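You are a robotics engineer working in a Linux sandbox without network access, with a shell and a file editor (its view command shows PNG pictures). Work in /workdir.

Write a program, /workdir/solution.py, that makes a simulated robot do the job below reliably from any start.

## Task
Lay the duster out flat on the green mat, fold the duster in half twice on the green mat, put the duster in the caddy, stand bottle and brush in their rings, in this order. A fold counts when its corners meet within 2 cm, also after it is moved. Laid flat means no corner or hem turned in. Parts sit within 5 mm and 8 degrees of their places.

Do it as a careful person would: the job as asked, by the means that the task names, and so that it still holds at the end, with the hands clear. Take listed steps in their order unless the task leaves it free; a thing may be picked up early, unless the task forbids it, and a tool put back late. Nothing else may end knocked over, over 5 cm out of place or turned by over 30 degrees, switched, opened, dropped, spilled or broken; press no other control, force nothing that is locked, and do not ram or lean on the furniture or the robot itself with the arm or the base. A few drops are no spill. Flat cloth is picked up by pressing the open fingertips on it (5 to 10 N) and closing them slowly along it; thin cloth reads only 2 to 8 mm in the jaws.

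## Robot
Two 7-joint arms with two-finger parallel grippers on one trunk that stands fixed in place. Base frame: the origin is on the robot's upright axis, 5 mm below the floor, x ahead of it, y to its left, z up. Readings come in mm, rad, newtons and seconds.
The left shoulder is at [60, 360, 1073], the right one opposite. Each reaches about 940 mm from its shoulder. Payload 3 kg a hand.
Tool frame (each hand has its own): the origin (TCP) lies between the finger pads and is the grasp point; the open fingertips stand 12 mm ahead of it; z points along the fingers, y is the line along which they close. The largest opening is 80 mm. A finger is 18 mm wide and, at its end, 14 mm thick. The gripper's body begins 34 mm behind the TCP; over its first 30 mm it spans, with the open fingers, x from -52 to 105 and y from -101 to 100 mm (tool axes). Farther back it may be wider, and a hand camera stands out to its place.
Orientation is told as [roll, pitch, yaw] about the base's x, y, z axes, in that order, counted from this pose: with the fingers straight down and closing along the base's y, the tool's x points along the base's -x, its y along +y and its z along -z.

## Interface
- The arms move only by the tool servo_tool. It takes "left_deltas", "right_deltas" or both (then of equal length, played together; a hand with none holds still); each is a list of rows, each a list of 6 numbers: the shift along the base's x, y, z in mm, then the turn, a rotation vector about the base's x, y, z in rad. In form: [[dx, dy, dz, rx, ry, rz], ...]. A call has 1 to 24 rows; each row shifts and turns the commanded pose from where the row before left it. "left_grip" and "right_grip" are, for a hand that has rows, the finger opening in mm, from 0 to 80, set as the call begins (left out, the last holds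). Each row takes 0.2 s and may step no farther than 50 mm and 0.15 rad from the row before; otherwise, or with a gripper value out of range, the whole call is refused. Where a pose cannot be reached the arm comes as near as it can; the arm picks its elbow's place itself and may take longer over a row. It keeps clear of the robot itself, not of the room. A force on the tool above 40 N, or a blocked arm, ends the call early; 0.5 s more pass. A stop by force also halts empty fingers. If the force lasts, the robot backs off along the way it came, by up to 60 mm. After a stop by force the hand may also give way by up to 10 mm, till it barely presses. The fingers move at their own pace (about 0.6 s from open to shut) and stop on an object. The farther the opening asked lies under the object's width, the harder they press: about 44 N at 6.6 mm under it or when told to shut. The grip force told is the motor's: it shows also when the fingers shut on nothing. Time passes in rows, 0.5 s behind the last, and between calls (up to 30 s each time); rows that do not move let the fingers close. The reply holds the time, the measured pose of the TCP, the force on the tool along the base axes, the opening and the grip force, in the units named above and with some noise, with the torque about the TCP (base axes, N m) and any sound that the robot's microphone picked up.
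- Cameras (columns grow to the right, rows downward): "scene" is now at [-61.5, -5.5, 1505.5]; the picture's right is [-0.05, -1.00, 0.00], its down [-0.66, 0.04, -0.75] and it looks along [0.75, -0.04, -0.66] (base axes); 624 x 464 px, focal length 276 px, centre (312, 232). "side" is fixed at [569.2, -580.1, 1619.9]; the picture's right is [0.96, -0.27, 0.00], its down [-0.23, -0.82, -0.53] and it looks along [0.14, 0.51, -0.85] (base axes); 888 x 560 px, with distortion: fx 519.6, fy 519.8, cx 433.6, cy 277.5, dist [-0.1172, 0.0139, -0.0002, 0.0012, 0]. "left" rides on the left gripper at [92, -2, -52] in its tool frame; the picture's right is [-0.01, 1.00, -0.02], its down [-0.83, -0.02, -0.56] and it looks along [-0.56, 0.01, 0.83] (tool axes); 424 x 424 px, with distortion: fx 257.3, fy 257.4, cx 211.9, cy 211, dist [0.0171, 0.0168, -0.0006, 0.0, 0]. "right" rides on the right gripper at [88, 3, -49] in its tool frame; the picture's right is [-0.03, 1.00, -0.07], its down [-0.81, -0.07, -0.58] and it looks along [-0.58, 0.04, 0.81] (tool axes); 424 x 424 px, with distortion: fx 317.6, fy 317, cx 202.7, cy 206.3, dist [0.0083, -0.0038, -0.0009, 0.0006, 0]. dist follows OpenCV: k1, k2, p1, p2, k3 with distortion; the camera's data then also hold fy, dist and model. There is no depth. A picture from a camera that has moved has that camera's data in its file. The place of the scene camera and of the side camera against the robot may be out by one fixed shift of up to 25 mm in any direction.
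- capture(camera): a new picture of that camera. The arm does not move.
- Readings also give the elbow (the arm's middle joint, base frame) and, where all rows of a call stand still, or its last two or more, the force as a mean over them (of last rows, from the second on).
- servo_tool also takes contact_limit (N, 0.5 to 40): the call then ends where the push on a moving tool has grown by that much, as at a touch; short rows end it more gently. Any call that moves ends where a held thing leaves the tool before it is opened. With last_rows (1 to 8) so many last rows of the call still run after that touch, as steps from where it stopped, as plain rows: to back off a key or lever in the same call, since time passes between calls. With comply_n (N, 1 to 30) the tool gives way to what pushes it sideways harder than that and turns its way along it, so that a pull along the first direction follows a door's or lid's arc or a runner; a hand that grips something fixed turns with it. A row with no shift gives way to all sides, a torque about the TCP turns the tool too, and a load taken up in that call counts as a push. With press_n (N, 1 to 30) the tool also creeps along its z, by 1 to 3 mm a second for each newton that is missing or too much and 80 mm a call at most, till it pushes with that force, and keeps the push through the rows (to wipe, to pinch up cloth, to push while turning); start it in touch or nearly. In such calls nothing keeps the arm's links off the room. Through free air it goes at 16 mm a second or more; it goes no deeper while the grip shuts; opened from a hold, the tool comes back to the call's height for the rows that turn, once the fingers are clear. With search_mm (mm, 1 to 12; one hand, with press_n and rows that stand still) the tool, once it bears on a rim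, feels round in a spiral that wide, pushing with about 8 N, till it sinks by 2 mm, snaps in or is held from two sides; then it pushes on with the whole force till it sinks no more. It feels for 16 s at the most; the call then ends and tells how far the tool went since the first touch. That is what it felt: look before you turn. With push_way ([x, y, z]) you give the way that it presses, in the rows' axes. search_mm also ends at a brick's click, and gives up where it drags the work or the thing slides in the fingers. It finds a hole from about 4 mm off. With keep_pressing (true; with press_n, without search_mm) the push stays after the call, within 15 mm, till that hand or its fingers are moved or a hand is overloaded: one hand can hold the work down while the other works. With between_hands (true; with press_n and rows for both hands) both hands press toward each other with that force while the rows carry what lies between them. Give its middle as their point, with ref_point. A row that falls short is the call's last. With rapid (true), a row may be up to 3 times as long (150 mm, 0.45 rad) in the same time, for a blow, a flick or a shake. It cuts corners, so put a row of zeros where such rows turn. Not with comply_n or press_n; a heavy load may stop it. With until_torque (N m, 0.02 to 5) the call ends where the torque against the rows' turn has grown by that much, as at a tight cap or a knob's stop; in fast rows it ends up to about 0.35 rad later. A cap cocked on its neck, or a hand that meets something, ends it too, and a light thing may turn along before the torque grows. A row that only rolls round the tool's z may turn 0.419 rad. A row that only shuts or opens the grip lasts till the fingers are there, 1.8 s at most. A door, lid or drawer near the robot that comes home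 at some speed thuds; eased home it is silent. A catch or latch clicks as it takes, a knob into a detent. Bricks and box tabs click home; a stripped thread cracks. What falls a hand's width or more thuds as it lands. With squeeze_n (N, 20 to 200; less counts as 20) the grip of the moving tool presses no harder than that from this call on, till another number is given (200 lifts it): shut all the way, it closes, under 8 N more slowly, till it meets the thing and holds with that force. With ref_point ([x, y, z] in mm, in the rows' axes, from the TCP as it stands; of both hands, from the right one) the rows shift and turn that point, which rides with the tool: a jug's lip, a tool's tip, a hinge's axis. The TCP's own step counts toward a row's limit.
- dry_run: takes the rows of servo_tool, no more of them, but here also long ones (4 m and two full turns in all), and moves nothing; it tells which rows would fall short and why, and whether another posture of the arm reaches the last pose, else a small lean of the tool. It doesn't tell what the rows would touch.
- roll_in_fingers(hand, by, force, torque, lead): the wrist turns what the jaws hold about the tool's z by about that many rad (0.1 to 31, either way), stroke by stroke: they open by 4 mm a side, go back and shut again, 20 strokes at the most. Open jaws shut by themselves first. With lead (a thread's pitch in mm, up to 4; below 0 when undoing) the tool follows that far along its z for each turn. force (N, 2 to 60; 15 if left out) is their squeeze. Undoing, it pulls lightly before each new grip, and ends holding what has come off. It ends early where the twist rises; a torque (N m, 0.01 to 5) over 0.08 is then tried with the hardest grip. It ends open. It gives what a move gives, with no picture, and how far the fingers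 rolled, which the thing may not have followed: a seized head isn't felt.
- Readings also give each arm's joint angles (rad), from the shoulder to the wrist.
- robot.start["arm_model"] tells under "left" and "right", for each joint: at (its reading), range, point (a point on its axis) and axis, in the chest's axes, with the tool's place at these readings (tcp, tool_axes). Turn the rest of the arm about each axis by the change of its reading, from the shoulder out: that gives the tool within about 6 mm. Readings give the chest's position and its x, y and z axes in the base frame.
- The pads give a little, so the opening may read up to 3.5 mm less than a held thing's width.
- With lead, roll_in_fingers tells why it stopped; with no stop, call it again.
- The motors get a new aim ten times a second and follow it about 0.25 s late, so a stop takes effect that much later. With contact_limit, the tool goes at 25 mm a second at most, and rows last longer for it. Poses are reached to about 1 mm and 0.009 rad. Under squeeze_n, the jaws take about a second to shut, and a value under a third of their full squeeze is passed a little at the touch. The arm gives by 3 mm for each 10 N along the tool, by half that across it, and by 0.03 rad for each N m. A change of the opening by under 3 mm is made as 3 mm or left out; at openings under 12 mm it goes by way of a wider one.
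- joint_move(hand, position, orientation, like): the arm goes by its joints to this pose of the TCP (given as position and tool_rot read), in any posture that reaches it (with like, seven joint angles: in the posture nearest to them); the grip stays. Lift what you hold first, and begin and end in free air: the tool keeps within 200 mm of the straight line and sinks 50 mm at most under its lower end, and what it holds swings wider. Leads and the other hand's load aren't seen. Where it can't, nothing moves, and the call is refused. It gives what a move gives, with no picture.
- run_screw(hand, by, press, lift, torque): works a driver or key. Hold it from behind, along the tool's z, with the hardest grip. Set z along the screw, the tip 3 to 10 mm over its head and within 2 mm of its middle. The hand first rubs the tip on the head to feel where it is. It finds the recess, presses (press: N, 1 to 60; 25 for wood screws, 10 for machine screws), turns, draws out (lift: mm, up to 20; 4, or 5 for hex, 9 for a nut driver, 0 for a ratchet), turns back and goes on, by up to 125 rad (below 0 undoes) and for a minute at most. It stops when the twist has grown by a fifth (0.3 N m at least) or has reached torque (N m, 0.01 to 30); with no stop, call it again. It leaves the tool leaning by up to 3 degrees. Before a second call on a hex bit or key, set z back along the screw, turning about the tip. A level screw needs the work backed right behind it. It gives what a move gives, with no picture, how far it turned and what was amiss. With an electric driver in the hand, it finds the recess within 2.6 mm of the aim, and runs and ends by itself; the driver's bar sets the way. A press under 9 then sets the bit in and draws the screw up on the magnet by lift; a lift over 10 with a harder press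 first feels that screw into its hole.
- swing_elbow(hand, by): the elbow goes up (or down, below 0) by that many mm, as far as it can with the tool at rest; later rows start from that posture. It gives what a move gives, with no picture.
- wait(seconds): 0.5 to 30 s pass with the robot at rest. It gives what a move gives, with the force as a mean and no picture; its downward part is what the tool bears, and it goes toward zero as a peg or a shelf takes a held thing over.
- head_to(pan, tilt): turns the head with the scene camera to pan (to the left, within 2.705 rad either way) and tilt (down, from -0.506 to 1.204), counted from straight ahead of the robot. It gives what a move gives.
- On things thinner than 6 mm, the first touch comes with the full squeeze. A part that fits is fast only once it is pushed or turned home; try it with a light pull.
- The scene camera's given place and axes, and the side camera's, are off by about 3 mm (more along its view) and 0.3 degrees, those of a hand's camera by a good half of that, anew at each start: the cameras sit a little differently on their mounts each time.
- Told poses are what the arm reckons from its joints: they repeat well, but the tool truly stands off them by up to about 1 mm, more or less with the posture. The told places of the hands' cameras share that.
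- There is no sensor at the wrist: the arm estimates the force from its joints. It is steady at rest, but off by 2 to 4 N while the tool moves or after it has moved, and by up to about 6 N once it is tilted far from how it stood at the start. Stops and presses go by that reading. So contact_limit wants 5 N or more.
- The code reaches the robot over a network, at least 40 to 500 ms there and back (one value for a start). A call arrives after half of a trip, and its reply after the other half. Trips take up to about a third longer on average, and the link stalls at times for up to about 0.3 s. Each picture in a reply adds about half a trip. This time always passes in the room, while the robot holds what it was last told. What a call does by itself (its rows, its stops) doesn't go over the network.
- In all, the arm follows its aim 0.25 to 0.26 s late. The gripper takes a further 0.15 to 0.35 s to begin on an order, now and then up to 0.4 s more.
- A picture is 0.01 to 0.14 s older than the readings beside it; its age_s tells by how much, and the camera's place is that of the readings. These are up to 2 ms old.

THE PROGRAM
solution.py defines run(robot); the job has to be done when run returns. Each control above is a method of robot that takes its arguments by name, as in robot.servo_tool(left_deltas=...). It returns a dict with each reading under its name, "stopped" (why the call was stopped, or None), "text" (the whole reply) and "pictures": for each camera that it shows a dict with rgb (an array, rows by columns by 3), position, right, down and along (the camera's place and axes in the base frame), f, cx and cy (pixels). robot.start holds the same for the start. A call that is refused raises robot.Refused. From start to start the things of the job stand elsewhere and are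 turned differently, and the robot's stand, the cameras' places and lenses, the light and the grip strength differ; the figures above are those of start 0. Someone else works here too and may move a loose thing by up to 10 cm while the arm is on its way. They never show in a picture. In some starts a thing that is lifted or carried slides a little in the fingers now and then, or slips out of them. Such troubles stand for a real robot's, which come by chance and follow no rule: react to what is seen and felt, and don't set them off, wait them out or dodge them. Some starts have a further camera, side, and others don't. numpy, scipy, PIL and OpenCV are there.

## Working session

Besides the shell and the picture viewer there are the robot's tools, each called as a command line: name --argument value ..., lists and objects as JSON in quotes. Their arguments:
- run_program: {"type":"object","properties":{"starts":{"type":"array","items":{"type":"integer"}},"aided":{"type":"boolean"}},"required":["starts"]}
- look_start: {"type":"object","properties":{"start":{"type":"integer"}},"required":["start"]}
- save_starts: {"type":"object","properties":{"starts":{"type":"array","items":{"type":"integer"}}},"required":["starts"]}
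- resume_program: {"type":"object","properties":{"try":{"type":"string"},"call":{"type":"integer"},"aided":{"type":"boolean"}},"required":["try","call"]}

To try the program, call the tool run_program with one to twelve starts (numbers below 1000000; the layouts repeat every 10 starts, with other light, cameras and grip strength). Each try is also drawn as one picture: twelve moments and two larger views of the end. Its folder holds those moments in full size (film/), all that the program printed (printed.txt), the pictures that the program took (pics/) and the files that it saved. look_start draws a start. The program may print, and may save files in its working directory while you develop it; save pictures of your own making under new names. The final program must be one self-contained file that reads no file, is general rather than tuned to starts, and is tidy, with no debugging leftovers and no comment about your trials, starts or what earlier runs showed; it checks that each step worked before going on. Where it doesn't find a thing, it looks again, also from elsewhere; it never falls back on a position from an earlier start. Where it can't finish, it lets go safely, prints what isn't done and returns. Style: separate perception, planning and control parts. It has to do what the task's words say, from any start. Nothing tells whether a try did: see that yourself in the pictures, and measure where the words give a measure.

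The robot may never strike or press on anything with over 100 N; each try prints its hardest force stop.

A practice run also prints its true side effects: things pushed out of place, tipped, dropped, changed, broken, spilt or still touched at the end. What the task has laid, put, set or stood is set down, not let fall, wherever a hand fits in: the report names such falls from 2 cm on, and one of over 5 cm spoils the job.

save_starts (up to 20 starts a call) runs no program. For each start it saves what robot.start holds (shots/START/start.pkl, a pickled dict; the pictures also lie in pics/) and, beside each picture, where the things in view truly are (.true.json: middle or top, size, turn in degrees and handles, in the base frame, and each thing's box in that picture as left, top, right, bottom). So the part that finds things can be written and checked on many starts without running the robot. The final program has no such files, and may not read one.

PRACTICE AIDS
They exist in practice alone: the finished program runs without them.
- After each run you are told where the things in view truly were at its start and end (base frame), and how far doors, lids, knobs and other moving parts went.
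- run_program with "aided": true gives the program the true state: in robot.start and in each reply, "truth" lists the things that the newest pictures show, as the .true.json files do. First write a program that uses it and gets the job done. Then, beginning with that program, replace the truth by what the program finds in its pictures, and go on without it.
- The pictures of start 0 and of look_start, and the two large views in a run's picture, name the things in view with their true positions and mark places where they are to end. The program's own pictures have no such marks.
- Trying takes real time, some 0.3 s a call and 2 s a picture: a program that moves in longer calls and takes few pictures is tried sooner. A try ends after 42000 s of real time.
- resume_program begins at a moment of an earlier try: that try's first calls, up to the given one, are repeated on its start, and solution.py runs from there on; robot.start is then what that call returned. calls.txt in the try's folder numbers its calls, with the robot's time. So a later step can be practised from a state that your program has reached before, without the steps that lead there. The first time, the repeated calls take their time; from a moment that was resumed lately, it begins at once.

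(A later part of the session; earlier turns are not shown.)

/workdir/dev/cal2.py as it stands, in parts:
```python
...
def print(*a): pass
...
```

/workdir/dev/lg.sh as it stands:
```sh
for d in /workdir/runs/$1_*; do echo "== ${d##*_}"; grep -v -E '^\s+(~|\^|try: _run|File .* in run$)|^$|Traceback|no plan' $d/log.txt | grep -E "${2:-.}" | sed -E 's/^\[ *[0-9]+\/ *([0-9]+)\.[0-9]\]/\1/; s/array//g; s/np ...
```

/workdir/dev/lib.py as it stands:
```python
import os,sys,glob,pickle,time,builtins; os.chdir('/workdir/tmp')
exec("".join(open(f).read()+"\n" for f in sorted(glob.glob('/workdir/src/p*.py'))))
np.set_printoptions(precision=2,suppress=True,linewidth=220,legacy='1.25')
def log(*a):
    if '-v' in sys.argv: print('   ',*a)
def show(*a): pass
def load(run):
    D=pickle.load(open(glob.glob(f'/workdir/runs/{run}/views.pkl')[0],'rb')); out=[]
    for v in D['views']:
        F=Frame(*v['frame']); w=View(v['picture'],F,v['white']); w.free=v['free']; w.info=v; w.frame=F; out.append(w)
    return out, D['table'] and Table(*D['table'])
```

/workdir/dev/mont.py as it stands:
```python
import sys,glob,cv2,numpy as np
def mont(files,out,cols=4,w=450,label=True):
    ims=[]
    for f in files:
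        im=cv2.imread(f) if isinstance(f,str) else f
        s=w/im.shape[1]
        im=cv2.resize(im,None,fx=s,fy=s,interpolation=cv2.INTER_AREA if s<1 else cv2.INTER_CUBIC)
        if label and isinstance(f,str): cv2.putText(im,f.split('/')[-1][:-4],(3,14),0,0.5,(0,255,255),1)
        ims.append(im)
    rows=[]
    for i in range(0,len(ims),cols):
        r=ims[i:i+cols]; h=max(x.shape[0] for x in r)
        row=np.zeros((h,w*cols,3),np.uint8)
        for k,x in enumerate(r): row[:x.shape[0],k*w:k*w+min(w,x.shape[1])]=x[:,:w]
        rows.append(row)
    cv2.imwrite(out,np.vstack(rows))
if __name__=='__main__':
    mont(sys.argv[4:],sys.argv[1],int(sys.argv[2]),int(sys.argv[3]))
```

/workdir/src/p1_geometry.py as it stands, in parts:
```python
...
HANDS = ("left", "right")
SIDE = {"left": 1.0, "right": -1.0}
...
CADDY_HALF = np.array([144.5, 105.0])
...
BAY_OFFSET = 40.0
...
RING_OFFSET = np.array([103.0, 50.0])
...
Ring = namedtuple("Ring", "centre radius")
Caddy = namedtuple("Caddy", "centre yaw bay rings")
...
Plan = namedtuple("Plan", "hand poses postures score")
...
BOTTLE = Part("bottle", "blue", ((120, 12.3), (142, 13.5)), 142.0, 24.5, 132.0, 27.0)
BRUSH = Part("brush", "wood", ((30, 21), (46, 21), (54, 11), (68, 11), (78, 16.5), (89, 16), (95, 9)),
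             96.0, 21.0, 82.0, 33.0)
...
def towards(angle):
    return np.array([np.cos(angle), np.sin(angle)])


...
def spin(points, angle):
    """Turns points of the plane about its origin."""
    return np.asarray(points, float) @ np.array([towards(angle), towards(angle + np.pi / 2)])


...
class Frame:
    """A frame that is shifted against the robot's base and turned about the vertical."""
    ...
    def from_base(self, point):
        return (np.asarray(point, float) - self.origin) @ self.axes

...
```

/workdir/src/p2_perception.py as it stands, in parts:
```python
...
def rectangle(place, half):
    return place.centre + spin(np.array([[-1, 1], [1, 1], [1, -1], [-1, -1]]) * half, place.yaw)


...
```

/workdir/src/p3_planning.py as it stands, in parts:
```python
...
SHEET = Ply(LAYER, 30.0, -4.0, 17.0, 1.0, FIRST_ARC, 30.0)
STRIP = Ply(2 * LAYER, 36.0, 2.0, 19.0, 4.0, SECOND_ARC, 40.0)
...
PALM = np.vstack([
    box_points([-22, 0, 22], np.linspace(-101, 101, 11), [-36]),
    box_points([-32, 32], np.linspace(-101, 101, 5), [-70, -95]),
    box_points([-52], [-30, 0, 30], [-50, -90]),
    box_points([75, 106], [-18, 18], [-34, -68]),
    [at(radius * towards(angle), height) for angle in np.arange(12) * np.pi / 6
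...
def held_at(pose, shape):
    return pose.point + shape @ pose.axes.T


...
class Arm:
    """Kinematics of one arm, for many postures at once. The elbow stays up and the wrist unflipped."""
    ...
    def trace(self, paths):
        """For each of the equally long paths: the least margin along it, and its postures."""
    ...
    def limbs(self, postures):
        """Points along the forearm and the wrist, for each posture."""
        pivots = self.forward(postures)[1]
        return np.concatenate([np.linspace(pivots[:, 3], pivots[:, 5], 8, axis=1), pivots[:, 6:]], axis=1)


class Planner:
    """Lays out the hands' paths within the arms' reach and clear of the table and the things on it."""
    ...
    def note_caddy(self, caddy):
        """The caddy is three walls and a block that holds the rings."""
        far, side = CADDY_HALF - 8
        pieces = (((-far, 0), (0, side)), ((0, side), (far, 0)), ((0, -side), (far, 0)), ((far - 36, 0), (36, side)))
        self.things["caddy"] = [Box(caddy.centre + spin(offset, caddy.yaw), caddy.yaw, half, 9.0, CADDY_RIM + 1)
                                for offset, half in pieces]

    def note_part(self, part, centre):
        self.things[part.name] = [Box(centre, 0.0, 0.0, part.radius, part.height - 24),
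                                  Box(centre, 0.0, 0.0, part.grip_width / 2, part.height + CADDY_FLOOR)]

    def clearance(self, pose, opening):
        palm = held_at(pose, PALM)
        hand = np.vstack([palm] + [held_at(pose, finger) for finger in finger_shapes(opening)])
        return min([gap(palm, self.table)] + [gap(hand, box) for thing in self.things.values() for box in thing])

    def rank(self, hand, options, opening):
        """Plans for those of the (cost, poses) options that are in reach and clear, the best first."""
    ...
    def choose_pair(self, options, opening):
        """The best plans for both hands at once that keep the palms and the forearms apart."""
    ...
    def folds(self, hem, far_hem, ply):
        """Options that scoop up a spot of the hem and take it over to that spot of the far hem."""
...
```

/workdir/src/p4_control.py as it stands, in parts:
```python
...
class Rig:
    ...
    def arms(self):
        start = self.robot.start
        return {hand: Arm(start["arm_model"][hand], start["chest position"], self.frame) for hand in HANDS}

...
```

```bash
cd /workdir && sh dev/lg.sh 029
```

```text
== start47
20 touch 5.5
29 caddy [-42.5 296.2] 0.05
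39 TRUE v2 [[11,-304,2],[127,-351,2],[8,-169,4],[-133,-307,4]] open 0.35 top 58
39 tip error [-0.9 2.3] [0.6 -0.8] 2.01
39 tug right [7.2 -166.6] [-1.3 163.4 17.7]
58 TRUE v3 [[83,-267,2],[179,-77,2],[0,170,8],[-162,-88,4]] open 0.83 top 28
58 quad [32.4 -58.2] -0.65 [310. 244. 311. 336.] [14. 17. 15. 9.] 15 0.84
58 slide [45.3 -47.8] 0.97 [-45. -36.] 0.53
95 TRUE v4 [[-201,-197,2],[104,-171,2],[98,136,10],[-194,107,4]] open 0.93 top 18
95 quad [-45.8 -32.4] 0.04 [304. 310. 316. 314.] [3. 5. 3. 17.] 12 0.94
95 short [22.1 1.5 14.1 13.1] [(([-198. ,106.9]),1.92)]
95 tug right [-198. 106.9] [-228.7 127.7 16. ]
107 TRUE v5 [[-214,-184,2],[91,-153,2],[71,160,8],[-236,130,-10]] open 0.99 top 12
107 quad [-68.3 -12.7] 0.08 [314. 321. 314. 322.] [4. 5. 3. 16.] 11 0.99
107 short [6.5 3.7 9. 15.5] [(([-220.3,-165.5]),1.74),(([-198.9,-184.2]),1.96)]
107 tug right [-220.3 -165.5] [-216.2 -200.5 16. ]
122 TRUE v6 [[-218,-221,2],[87,-161,2],[41,144,8],[-245,89,-38]] open 0.97 top 10
122 quad [-80.1 -35.7] 0.14 [291. 317. 324. 321.] [7. 5. 5. 17.] 12 0.95
122 short [35.3 0.4 8.3 11.3] [(([-237.5,87.7]),2.38)]
122 tug right [-237.5 87.7] [-286.7 94.8 16. ]
136 TRUE v7 [[-218,-221,2],[86,-158,2],[31,150,8],[-241,88,-50]] open 0.96 top 10
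136 quad [-82.2 -36.2] 0.15 [282. 321. 323. 322.] [8. 6. 4. 17.] 12 0.94
136 short [42.2 4.4 6.1 10.9] [(([-231.1,90.7]),2.27)]
136 tug right [-231.1 90.7] [-289.6 95.7 16. ]
150 TRUE v8 [[-220,-221,0],[80,-150,2],[18,157,8],[-237,86,-62]] open 0.94 top 10
150 quad [-85.9 -31.3] 0.16 [266. 321. 322. 326.] [5. 5. 4. 18.] 12 0.92
150 short [54.9 4.3 5.8 11.4] [(([-227.5,98. ]),2.29)]
150 tug right [-227.5 98. ] [-300.5 93.2 16. ]
164 TRUE v9 [[-223,-222,0],[75,-138,2],[-1,167,8],[-233,82,-80]] open 0.91 top 10
164 quad [-90.8 -24.6] 0.18 [241. 321. 322. 332.] [2. 5. 4. 19.] 12 0.88
164 short [72.8 3.7 8.2 10.3] [(([-229.2,96.8]),1.98)]
164 tug right [-229.2 96.8] [-316.7 86.4 16. ]
 job.fold_twice(job.fold_once(job.spread()))
 File "solution.py",line 1100,in spread
 raise Setback("not aligned")
<run_path>.Setback: not aligned
175 END calls 91
== start48
19 touch 8.2
29 caddy [34.1 310.6] 0.04
41 TRUE v2 [[23,-284,3],[138,-309,3],[15,-148,4],[-121,-305,5]] open 0.35 top 64
41 tip error [-1.5 0.1] [0.6 -0.8] 1.85
41 tug right [13.1 -148. ] [-2.1 163.9 18.8]
71 TRUE v3 [[67,-277,3],[230,-40,3],[2,171,5],[-162,-86,5]] open 0.89 top 10
71 quad [34.1 -56. ] -0.65 [300. 291. 293. 321.] [2. 2. 10. 6.] 12 0.89
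71 slide [31.6 -44.8] 0.94 [-45. -35.] 0.93
100 TRUE v4 [[-197,-217,3],[96,-181,3],[95,127,5],[-192,82,5]] open 0.87 top 14
100 quad [-48.1 -45.5] 0.06 [283. 308. 300. 305.] [4. 4. 4. 8.] 8 0.88
100 short [42.9 -1.5 14.4 14.2] [(([-195.5,81.3]),1.9)]
100 tug right [-195.5 81.3] [-234.7 124.1 16. ]
114 TRUE v5 [[-224,-187,1],[86,-169,3],[75,145,5],[-235,125,-8]] open 0.98 top 8
114 quad [-72.1 -24.2] 0.05 [311. 317. 311. 322.] [3. 2. 5. 9.] 8 0.98
114 slide [-72.1 -24.2] 0.05 [-8. -35.] 1.36
136 TRUE v6 [[-170,-190,3],[141,-180,3],[136,124,5],[-168,126,5]] open 0.99 top 11
136 quad [-15.4 -31.1] 0.0 [308. 322. 313. 322.] [2. 2. 10. 0.] 8 0.98
157 TRUE v7 [[-235,-193,-6],[77,-189,3],[80,122,5],[-234,118,-5]] open 0.98 top 8
157 quad [-76.1 -40.3] -0.02 [322. 321. 300. 319.] [4. 9. 21. 9.] 37 0.95
157 hem left [-236.4 124.5]
157 hem right [-238.4 -194.5]
171 TRUE peek [[-235,-193,-6],[77,-189,3],[80,122,5],[-234,118,-5]] open 0.98 top 8
174 scooped [(2.9,([-204.6,-174.6,39.1]),([-10.,-0.,-2.])),(2.9,([-202.3,105.4,37.2]),([10.,-0.,-0.]))]
174 TRUE peek [[-213,-182,47],[77,-189,3],[80,122,5],[-214,109,46]] open 0.95 top 47
181 TRUE v8 [[-68,-182,90],[-14,-187,3],[-14,122,5],[-68,108,91]] open 0.51 top 91
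181 corner right [-10. -194.5] [-9.3 -187.7]
181 TRUE v9 [[-68,-182,90],[-14,-187,3],[-14,122,5],[-68,108,91]] open 0.51 top 91
181 corner left [-10. 124.5] [-11.6 119.5]
184 release [(2.8,([-31.6,-168. ,28.8]),([-3.,-2.,-9.])),(2.9,([-33.6,99.3,26.4]),([-1.,-0.,-10.]))]
184 TRUE peek [[-27,-175,42],[-14,-187,3],[-14,122,5],[-31,104,42]] open 0.5 top 42 ('01',[-13,11,39]) ('32',[-18,-19,37])
194 TRUE v10 [[-9,-180,13],[-13,-187,3],[-14,122,5],[-10,107,14]] open 0.51 top 22 ('01',[4,7,10]) ('32',[4,-15,9])
194 quad [-89.8 -39. ] 0.0 [157. 303. 159. 320.] [5. 3. 2. 14.] 10 0.48
214 TRUE v11 [[68,28,12],[74,22,3],[-234,55,-1],[-218,56,12]] open 0.48 top 18 ('01',[-6,6,9]) ('32',[15,2,13])
214 quad [-87.8 -34.5] -0.08 [304. 159. 300. 151.] [0. 8. 2. 14.] 10 0.46
214 at edge [-10.9 3.4] -0.08 [[-230.0,50.0],[73.0,35.0],[53.0,-123.0],[-247.0,-100.0]]
233 TRUE v12 [[73,34,11],[77,28,3],[-231,41,2],[-215,45,13]] open 0.48 top 18 ('01',[-5,5,8]) ('32',[15,4,11])
233 quad [-81.6 -36.4] -0.04 [300. 163. 306. 152.] [3. 10. 3. 7.] 9 0.46
233 at edge [-4.5 1.6] -0.02 [[-223.0,39.0],[77.0,45.0],[63.0,-117.0],[-243.0,-112.0]]
233 hem [-230.9 -11.2]
242 TRUE peek [[73,34,11],[77,28,3],[-231,41,2],[-215,45,13]] open 0.48 top 18 ('01',[-5,5,8]) ('32',[15,4,11])
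246 scooped [(5.3,([-198.4,-11.5,36.8]),([-10.,0.,-2.]))]
246 TRUE peek [[73,34,11],[77,28,3],[-219,33,29],[-202,41,35]] open 0.45 top 43 ('01',[-5,5,8]) ('32',[18,7,6])
251 TRUE v13 [[-15,44,12],[-9,40,3],[-61,38,89],[-49,42,74]] open 0.24 top 91 ('01',[-6,5,9]) ('23',[-12,-4,15]) ('30',[-34,-2,62]) ('31',[-40,3,71])
251 corner right [-6. 38.8] [-9.7 38.2]
253 release [(5.0,([-32.7,-12.4,40.8]),([-1.,-2.,-10.]))]
253 TRUE peek [[-12,45,10],[-7,41,3],[-30,37,49],[-17,38,30]] open 0.26 top 58 ('01',[-5,4,7]) ('20',[-19,-8,39]) ('21',[-23,-4,46]) ('23',[-13,-2,19]) ('30',[-6,-7,20]) ('31',[-10,-2,27])
261 TRUE v14 [[-11,45,9],[-7,41,3],[-11,45,21],[-8,38,17]] open 0.27 top 53 ('01',[-4,4,6]) ('20',[0,0,12]) ('21',[-4,4,18]) ('23',[-2,7,4]) ('30',[2,-7,8]) ('31',[-1,-3,14])
261 quad [-83.3 -30.8] 0.01 [153. 156. 151. 157.] [1. 1. 2. 4.] 4 0.24
261 END calls 125
```

```bash
cd /workdir && ls runs/029_start48/pics | grep png | tail -18 | tr '\n' ' '; python dev/mont.py tmp/a.png 4 330 runs/029_start48/{v04,v07,c08,c09,v10,v12,c13,v14}.png
```

```text
081_right.png 093_right.png 098_right.png 099_left.png 103_right.png 104_left.png 106_right.png 107_left.png 110_right.png 111_left.png 117_right.png 126_right.png 136_right.png 140_right.png 144_right.png 146_right.png 148_right.png 153_right.png 
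```

View /workdir/tmp/a.png

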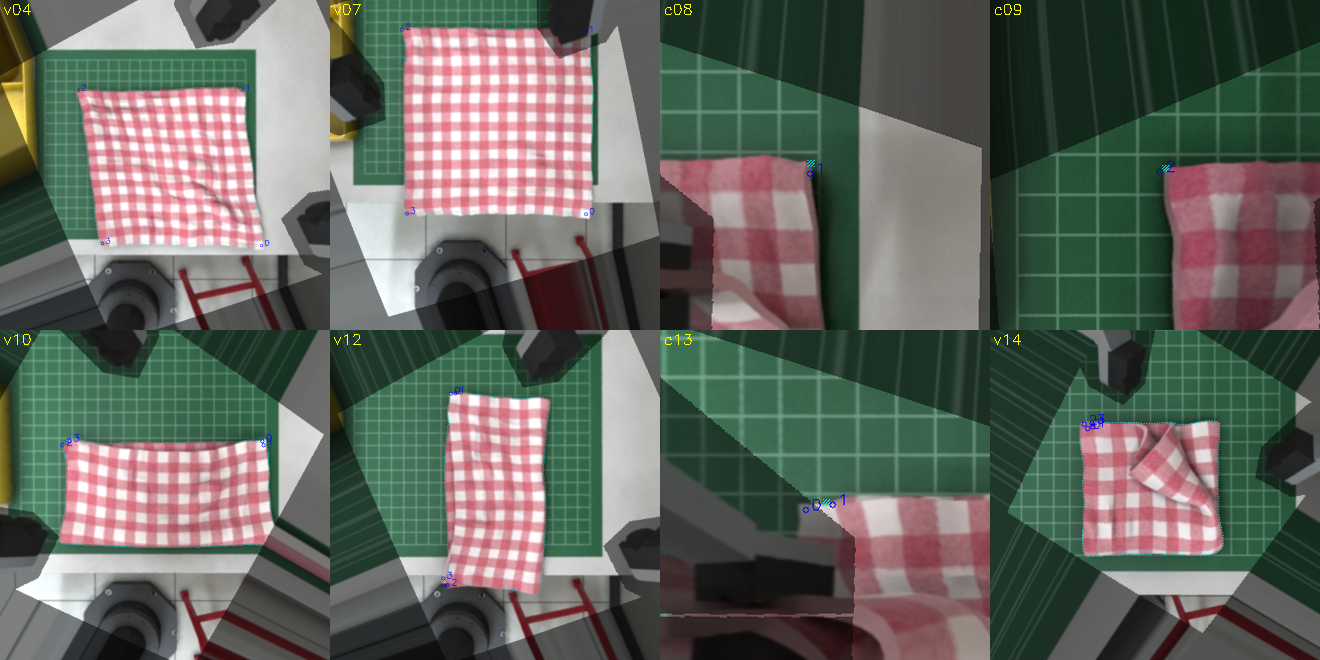

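```bash
cd /workdir && python dev/mont.py tmp/a.png 4 320 runs/029_start48/pics/{098_right,103_right,110_right,111_left,140_right,144_right,146_right,148_right}.png
```

```text
(no output)
```

View /workdir/tmp/a.png

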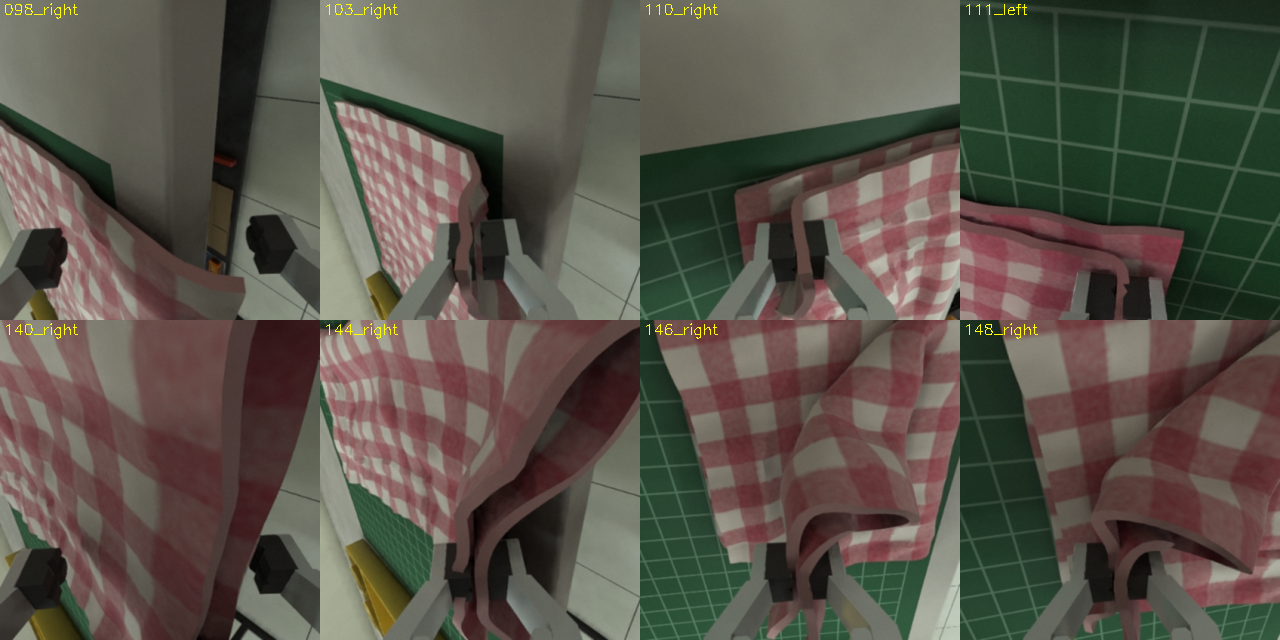

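```bash
cd /workdir && cat >> dev/lib.py <<'E'
import json
def world(s):
    S=pickle.load(open(f'/workdir/shots/{s}/start.pkl','rb')); T={}
    for f in glob.glob(f'/workdir/shots/{s}/pics/*.true.json'):
        t=json.load(open(f))
        for x in (t.get('things',t) if isinstance(t,dict) else t): T[x['name']+('_top' if 'top' in x else '')]=x
    m=T['green mat_top']; F=Frame(m['top'],np.radians(m['yaw']+90))
    P=Planner({h:Arm(S['arm_model'][h],S['chest position'],F) for h in HANDS},-210.)
    c=F.from_base(T['caddy']['centre'])[:2]; y=np.radians(T['caddy']['yaw']+90)-F.yaw
    C=Caddy(c,y,c-BAY_OFFSET*towards(y),[Ring(c+spin(RING_OFFSET*(1,k),y),r) for k,r in((1,30),(-1,26))]); P.note_caddy(C)
    parts={p:F.from_base(T[n]['centre'])[:2] for p,n in((BOTTLE,'shelf cleaner bottle'),(BRUSH,'round shelf brush'))}
    for p in parts: P.note_part(p,parts[p])
    return P,C,parts,F
def jaws(plan):
    z=plan.poses[0].axes[:,2]; e=plan.poses[-1].axes[:,2]
    return f"{plan.hand[0]} sk{np.arcsin(z[1]):+.1f} cam{'L' if plan.poses[0].axes[1,0]>0 else 'R'} dip{np.arctan2(-e[2],e[0]):.1f}"
E
cat > tmp/t.py <<'E'
exec(open('/workdir/dev/lib.py').read())
for s in range(10):
    P,C,parts,F=world(s); out=[]; t=time.time()
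    lane=min(-35,rectangle(C,CADDY_HALF)[:,1].min()-185)
    for ply,half,y in ((SHEET,130,lane),(STRIP,52,-80),(STRIP,52,-30),(STRIP,52,20)):
        try:
            p=P.choose_pair({h:P.folds(np.array([-238.,y+SIDE[h]*half]),np.array([-8.,y+SIDE[h]*half]),ply) for h in HANDS},ply.release)
            out.append(f"{p.score:.1f} "+' '.join(map(jaws,p.plans)))
        except Setback as e: out.append(str(e)[:14])
    print(s,round(lane),*out,sep=' | ')
print(time.time()-t)
E
python tmp/t.py
```

```text
0 | -35 | 2.7 r sk+0.4 camL dip1.9 l sk+0.0 camL dip1.5 | the left hand  | the hands woul | the hands woul
1 | -35 | 2.8 r sk-0.2 camR dip1.9 l sk+0.0 camL dip1.9 | the hands woul | the hands woul | the hands woul
2 | -35 | 2.7 r sk-0.2 camR dip1.9 l sk+0.0 camL dip1.5 | the hands woul | the hands woul | the hands woul
3 | -48 | the left hand  | the left hand  | the left hand  | the left hand 
4 | -47 | 2.6 r sk-0.2 camR dip1.9 l sk+0.0 camL dip1.3 | the left hand  | the hands woul | the hands woul
5 | -35 | 2.5 r sk+0.4 camL dip1.9 l sk+0.0 camL dip1.3 | the left hand  | the left hand  | the hands woul
6 | -35 | 2.5 r sk-0.2 camR dip1.9 l sk+0.0 camL dip1.3 | the left hand  | the hands woul | the hands woul
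7 | -35 | 2.7 r sk+0.4 camL dip1.9 l sk+0.0 camL dip1.7 | the hands woul | the hands woul | the hands woul
8 | -35 | 2.7 r sk-0.2 camR dip1.9 l sk+0.0 camL dip1.7 | the hands woul | the hands woul | the hands woul
9 | -35 | 2.5 r sk-0.2 camR dip1.9 l sk+0.0 camL dip1.3 | the left hand  | the hands woul | the hands woul
2.6355042457580566
```

```bash
cd /workdir && cat > tmp/t.py <<'E'
exec(open('/workdir/dev/lib.py').read())
for s in range(10):
    P,C,parts,F=world(s); out=[]; t=time.time()
    lane=min(-35,rectangle(C,CADDY_HALF)[:,1].min()-185)
    for ply,half,y in ((STRIP,55,lane+80),):
        O={h:P.folds(np.array([-238.,y+SIDE[h]*half]),np.array([-8.,y+SIDE[h]*half]),ply) for h in HANDS}
        if s==3:
            m,_=P.arms['left'].trace([p for _,p in O['left']])
            for (c,p),mm in zip(O['left'],m):
                if mm>-0.3: print('   ',jaws(Plan('left',p,0,0)),round(mm,2),[round(P.clearance(q,40)) for q in p])
        try:
            R=[[(plan,[held_at(p,PALM) for p in plan.poses],P.arms[h].limbs(plan.postures)) for plan in P.rank(h,O[h],40)] for h in HANDS]
            res=[]
            for (l,lp,ll),(r,rp,rl) in product(*R):
                d=[min(map(distance,a,b)) for a,b in((lp,rp),(ll,rl),(ll,rp),(lp,rl))]
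                res.append((min(d[0]-50,d[1]-190,d[2]-130,d[3]-130),jaws(l),jaws(r),np.round(d).tolist(),round(l.score,1),round(r.score,1)))
            out.append(max(res)[1:])
        except Setback as e: out.append(str(e)[:14])
    print(s,round(lane),*out,sep=' | ')
E
python tmp/t.py
```

```text
0 | -35 | ('l sk-0.2 camL dip1.7', 'r sk+0.0 camR dip1.9', [19.0, 130.0, 78.0, 77.0], 2.4, 2.3)
1 | -35 | ('l sk-0.2 camL dip1.9', 'r sk+0.0 camR dip1.7', [19.0, 130.0, 78.0, 77.0], 2.4, 2.4)
2 | -35 | ('l sk-0.2 camR dip1.5', 'r sk+0.6 camL dip1.5', [11.0, 172.0, 65.0, 77.0], 2.0, 1.5)
3 | -48 | the left hand 
4 | -47 | ('l sk-0.2 camL dip1.5', 'r sk+0.0 camR dip1.9', [19.0, 130.0, 78.0, 77.0], 2.0, 2.6)
5 | -35 | ('l sk-0.4 camR dip1.5', 'r sk+0.6 camL dip1.5', [4.0, 204.0, 83.0, 85.0], 1.9, 2.1)
6 | -35 | ('l sk-0.2 camL dip1.5', 'r sk+0.0 camR dip1.9', [19.0, 130.0, 78.0, 77.0], 2.0, 2.5)
7 | -35 | ('l sk-0.2 camL dip1.9', 'r sk+0.0 camR dip1.9', [19.0, 130.0, 78.0, 77.0], 2.5, 2.4)
8 | -35 | ('l sk-0.2 camL dip1.9', 'r sk+0.0 camR dip1.9', [19.0, 130.0, 78.0, 77.0], 2.3, 2.5)
9 | -35 | ('l sk-0.2 camL dip1.5', 'r sk+0.0 camR dip1.9', [19.0, 130.0, 78.0, 77.0], 2.0, 2.6)
```

```bash
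cd /workdir && cat > tmp/t.py <<'E'
exec(open('/workdir/dev/lib.py').read())
P,C,parts,F=world(3); print(C,P.arms['left'].shoulder,P.arms['left'].span)
for far in (-10,-22,-40):
  O=P.folds(np.array([-238.,85]),np.array([far,85.]),SHEET); print('far',far)
  for c,p in O[-22:]:
    if p[0].axes[1,2]<0:
        m,_=P.arms['left'].trace([[q] for q in p])
        print('   ',jaws(Plan('left',p,0,0)),m.round(1),[round(P.clearance(q,30)) for q in p])
E
python tmp/t.py
```

```text
Caddy(centre=array([  9.99, 288.19]), yaw=0.3839724354387525, bay=array([-27.1 , 273.21]), rings=[Ring(centre=array([ 86.76, 373.14]), radius=30), Ring(centre=array([124.22, 280.42]), radius=26)]) [-705.76  668.18  326.1 ] 719.3492004557461
far -10
    l sk-1.0 camL dip1.3 [ 0.1  0.1  0.2  0.2  0.1  0.5  0.5  0.5  0.5 -4.8] [50, 0, 0, 0, 32, 42, 58, 27, -5, -7]
    l sk-1.0 camR dip1.3 [ 0.1  0.1  0.3  0.2  0.1  0.4  0.5  0.5  0.5 -5.5] [76, 21, 0, 4, 59, 77, 88, 68, 16, -8]
    l sk-0.8 camL dip1.3 [ 0.  -3.6 -1.1  0.   0.   0.2  0.3  0.4  0.5 -4.2] [62, 2, 0, 0, 44, 50, 64, 37, 6, -8]
    l sk-0.8 camR dip1.3 [-1.5 -4.7 -1.7 -0.9 -1.6  0.2  0.3  0.4  0.5 -4.6] [86, 32, 0, 14, 70, 84, 100, 77, 30, -7]
    l sk-0.6 camL dip1.3 [ 0.4  0.2  0.2  0.2  0.3  0.1  0.3  0.4  0.5 -6.7] [76, 18, 0, 4, 57, 62, 70, 57, 11, -4]
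    l sk-0.6 camR dip1.3 [ 0.4  0.2  0.2  0.2  0.3  0.1  0.3  0.4  0.5 -7.3] [95, 40, 4, 23, 81, 95, 98, 74, 40, -5]
    l sk-0.4 camL dip1.3 [  0.5   0.5   0.4   0.4   0.4   0.3   0.4   0.5   0.4 -13.4] [90, 34, 0, 18, 72, 81, 91, 72, 26, -2]
    l sk-0.4 camR dip1.3 [ 0.5  0.5  0.4  0.4  0.4  0.3  0.3  0.2  0.2 -1.8] [104, 45, 12, 33, 91, 105, 96, 72, 42, 9]
    l sk-0.2 camL dip1.3 [ 0.6  0.7  0.6  0.6  0.6  0.5  0.6  0.7  0.1 -2.8] [105, 50, 15, 33, 87, 101, 94, 73, 44, 5]
    l sk-0.2 camR dip1.3 [ 0.6  0.7  0.6  0.6  0.6  0.5  0.2  0.1 -1.3 -3.7] [108, 50, 17, 42, 97, 108, 94, 73, 44, 21]
far -22
    l sk-1.0 camL dip1.3 [0.1 0.1 0.2 0.2 0.1 0.5 0.5 0.5 0.5 0.2] [50, 0, 0, 0, 44, 43, 59, 29, -7, -4]
    l sk-1.0 camR dip1.3 [0.1 0.1 0.3 0.2 0.1 0.4 0.5 0.5 0.5 0.1] [76, 21, 0, 4, 70, 83, 88, 68, 16, -6]
    l sk-0.8 camL dip1.3 [ 0.  -3.6 -1.1  0.  -0.3  0.2  0.3  0.4  0.5  0.2] [62, 2, 0, 0, 56, 60, 73, 38, 2, -6]
    l sk-0.8 camR dip1.3 [-1.5 -4.7 -1.7 -0.9 -1.7  0.2  0.3  0.4  0.5  0.2] [86, 32, 0, 14, 80, 96, 102, 78, 30, -4]
    l sk-0.6 camL dip1.3 [0.4 0.2 0.2 0.2 0.3 0.1 0.3 0.4 0.4 0. ] [76, 18, 0, 4, 69, 72, 77, 57, 5, -5]
    l sk-0.6 camR dip1.3 [ 0.4  0.2  0.2  0.2  0.3  0.1  0.3  0.4  0.5 -0. ] [95, 40, 4, 23, 89, 102, 108, 78, 40, -2]
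    l sk-0.4 camL dip1.3 [ 0.5  0.5  0.4  0.4  0.4  0.3  0.4  0.4  0.5 -6.3] [90, 34, 0, 18, 84, 82, 91, 78, 26, -1]
    l sk-0.4 camR dip1.3 [ 0.5  0.5  0.4  0.4  0.4  0.3  0.3  0.2  0.2 -6.7] [104, 45, 12, 33, 97, 108, 106, 79, 43, 9]
    l sk-0.2 camL dip1.3 [ 0.6  0.7  0.6  0.6  0.6  0.5  0.6  0.7  0.3 -3.3] [105, 50, 15, 33, 99, 101, 105, 79, 45, 5]
    l sk-0.2 camR dip1.3 [ 0.6  0.7  0.6  0.6  0.6  0.5  0.2  0.1 -0.  -2.5] [108, 50, 17, 42, 102, 116, 105, 79, 45, 21]
far -40
    l sk-1.0 camL dip1.3 [0.1 0.1 0.2 0.2 0.  0.4 0.4 0.5 0.5 0.3] [50, 0, 0, 0, 62, 43, 59, 29, -9, -7]
    l sk-1.0 camR dip1.3 [0.1 0.1 0.3 0.2 0.  0.4 0.4 0.5 0.5 0.3] [76, 21, 0, 4, 88, 83, 101, 76, 24, -8]
    l sk-0.8 camL dip1.3 [ 0.  -3.6 -1.1  0.  -1.   0.2  0.3  0.4  0.4  0.3] [62, 2, 0, 0, 74, 60, 77, 46, -3, -6]
    l sk-0.8 camR dip1.3 [-1.5 -4.7 -1.7 -0.9 -1.7  0.2  0.3  0.4  0.4  0.3] [86, 32, 0, 14, 98, 96, 103, 80, 30, -7]
    l sk-0.6 camL dip1.3 [0.4 0.2 0.2 0.2 0.3 0.1 0.2 0.3 0.4 0.4] [76, 18, 0, 4, 87, 78, 94, 57, 5, -6]
    l sk-0.6 camR dip1.3 [0.4 0.2 0.2 0.2 0.3 0.1 0.2 0.3 0.4 0.3] [95, 40, 4, 23, 103, 109, 115, 78, 43, 0]
    l sk-0.4 camL dip1.3 [0.5 0.5 0.4 0.4 0.4 0.3 0.3 0.4 0.5 0.2] [90, 34, 0, 18, 102, 97, 98, 78, 26, -1]
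    l sk-0.4 camR dip1.3 [0.5 0.5 0.4 0.4 0.4 0.3 0.3 0.2 0.3 0.1] [104, 45, 12, 33, 108, 117, 122, 79, 47, 9]
    l sk-0.2 camL dip1.3 [ 0.6  0.7  0.6  0.6  0.6  0.5  0.6  0.6  0.5 -7. ] [105, 50, 15, 33, 112, 110, 113, 80, 44, 5]
    l sk-0.2 camR dip1.3 [ 0.6  0.7  0.6  0.6  0.6  0.5  0.3  0.1  0.  -7.5] [108, 50, 17, 42, 112, 120, 121, 80, 44, 21]
```

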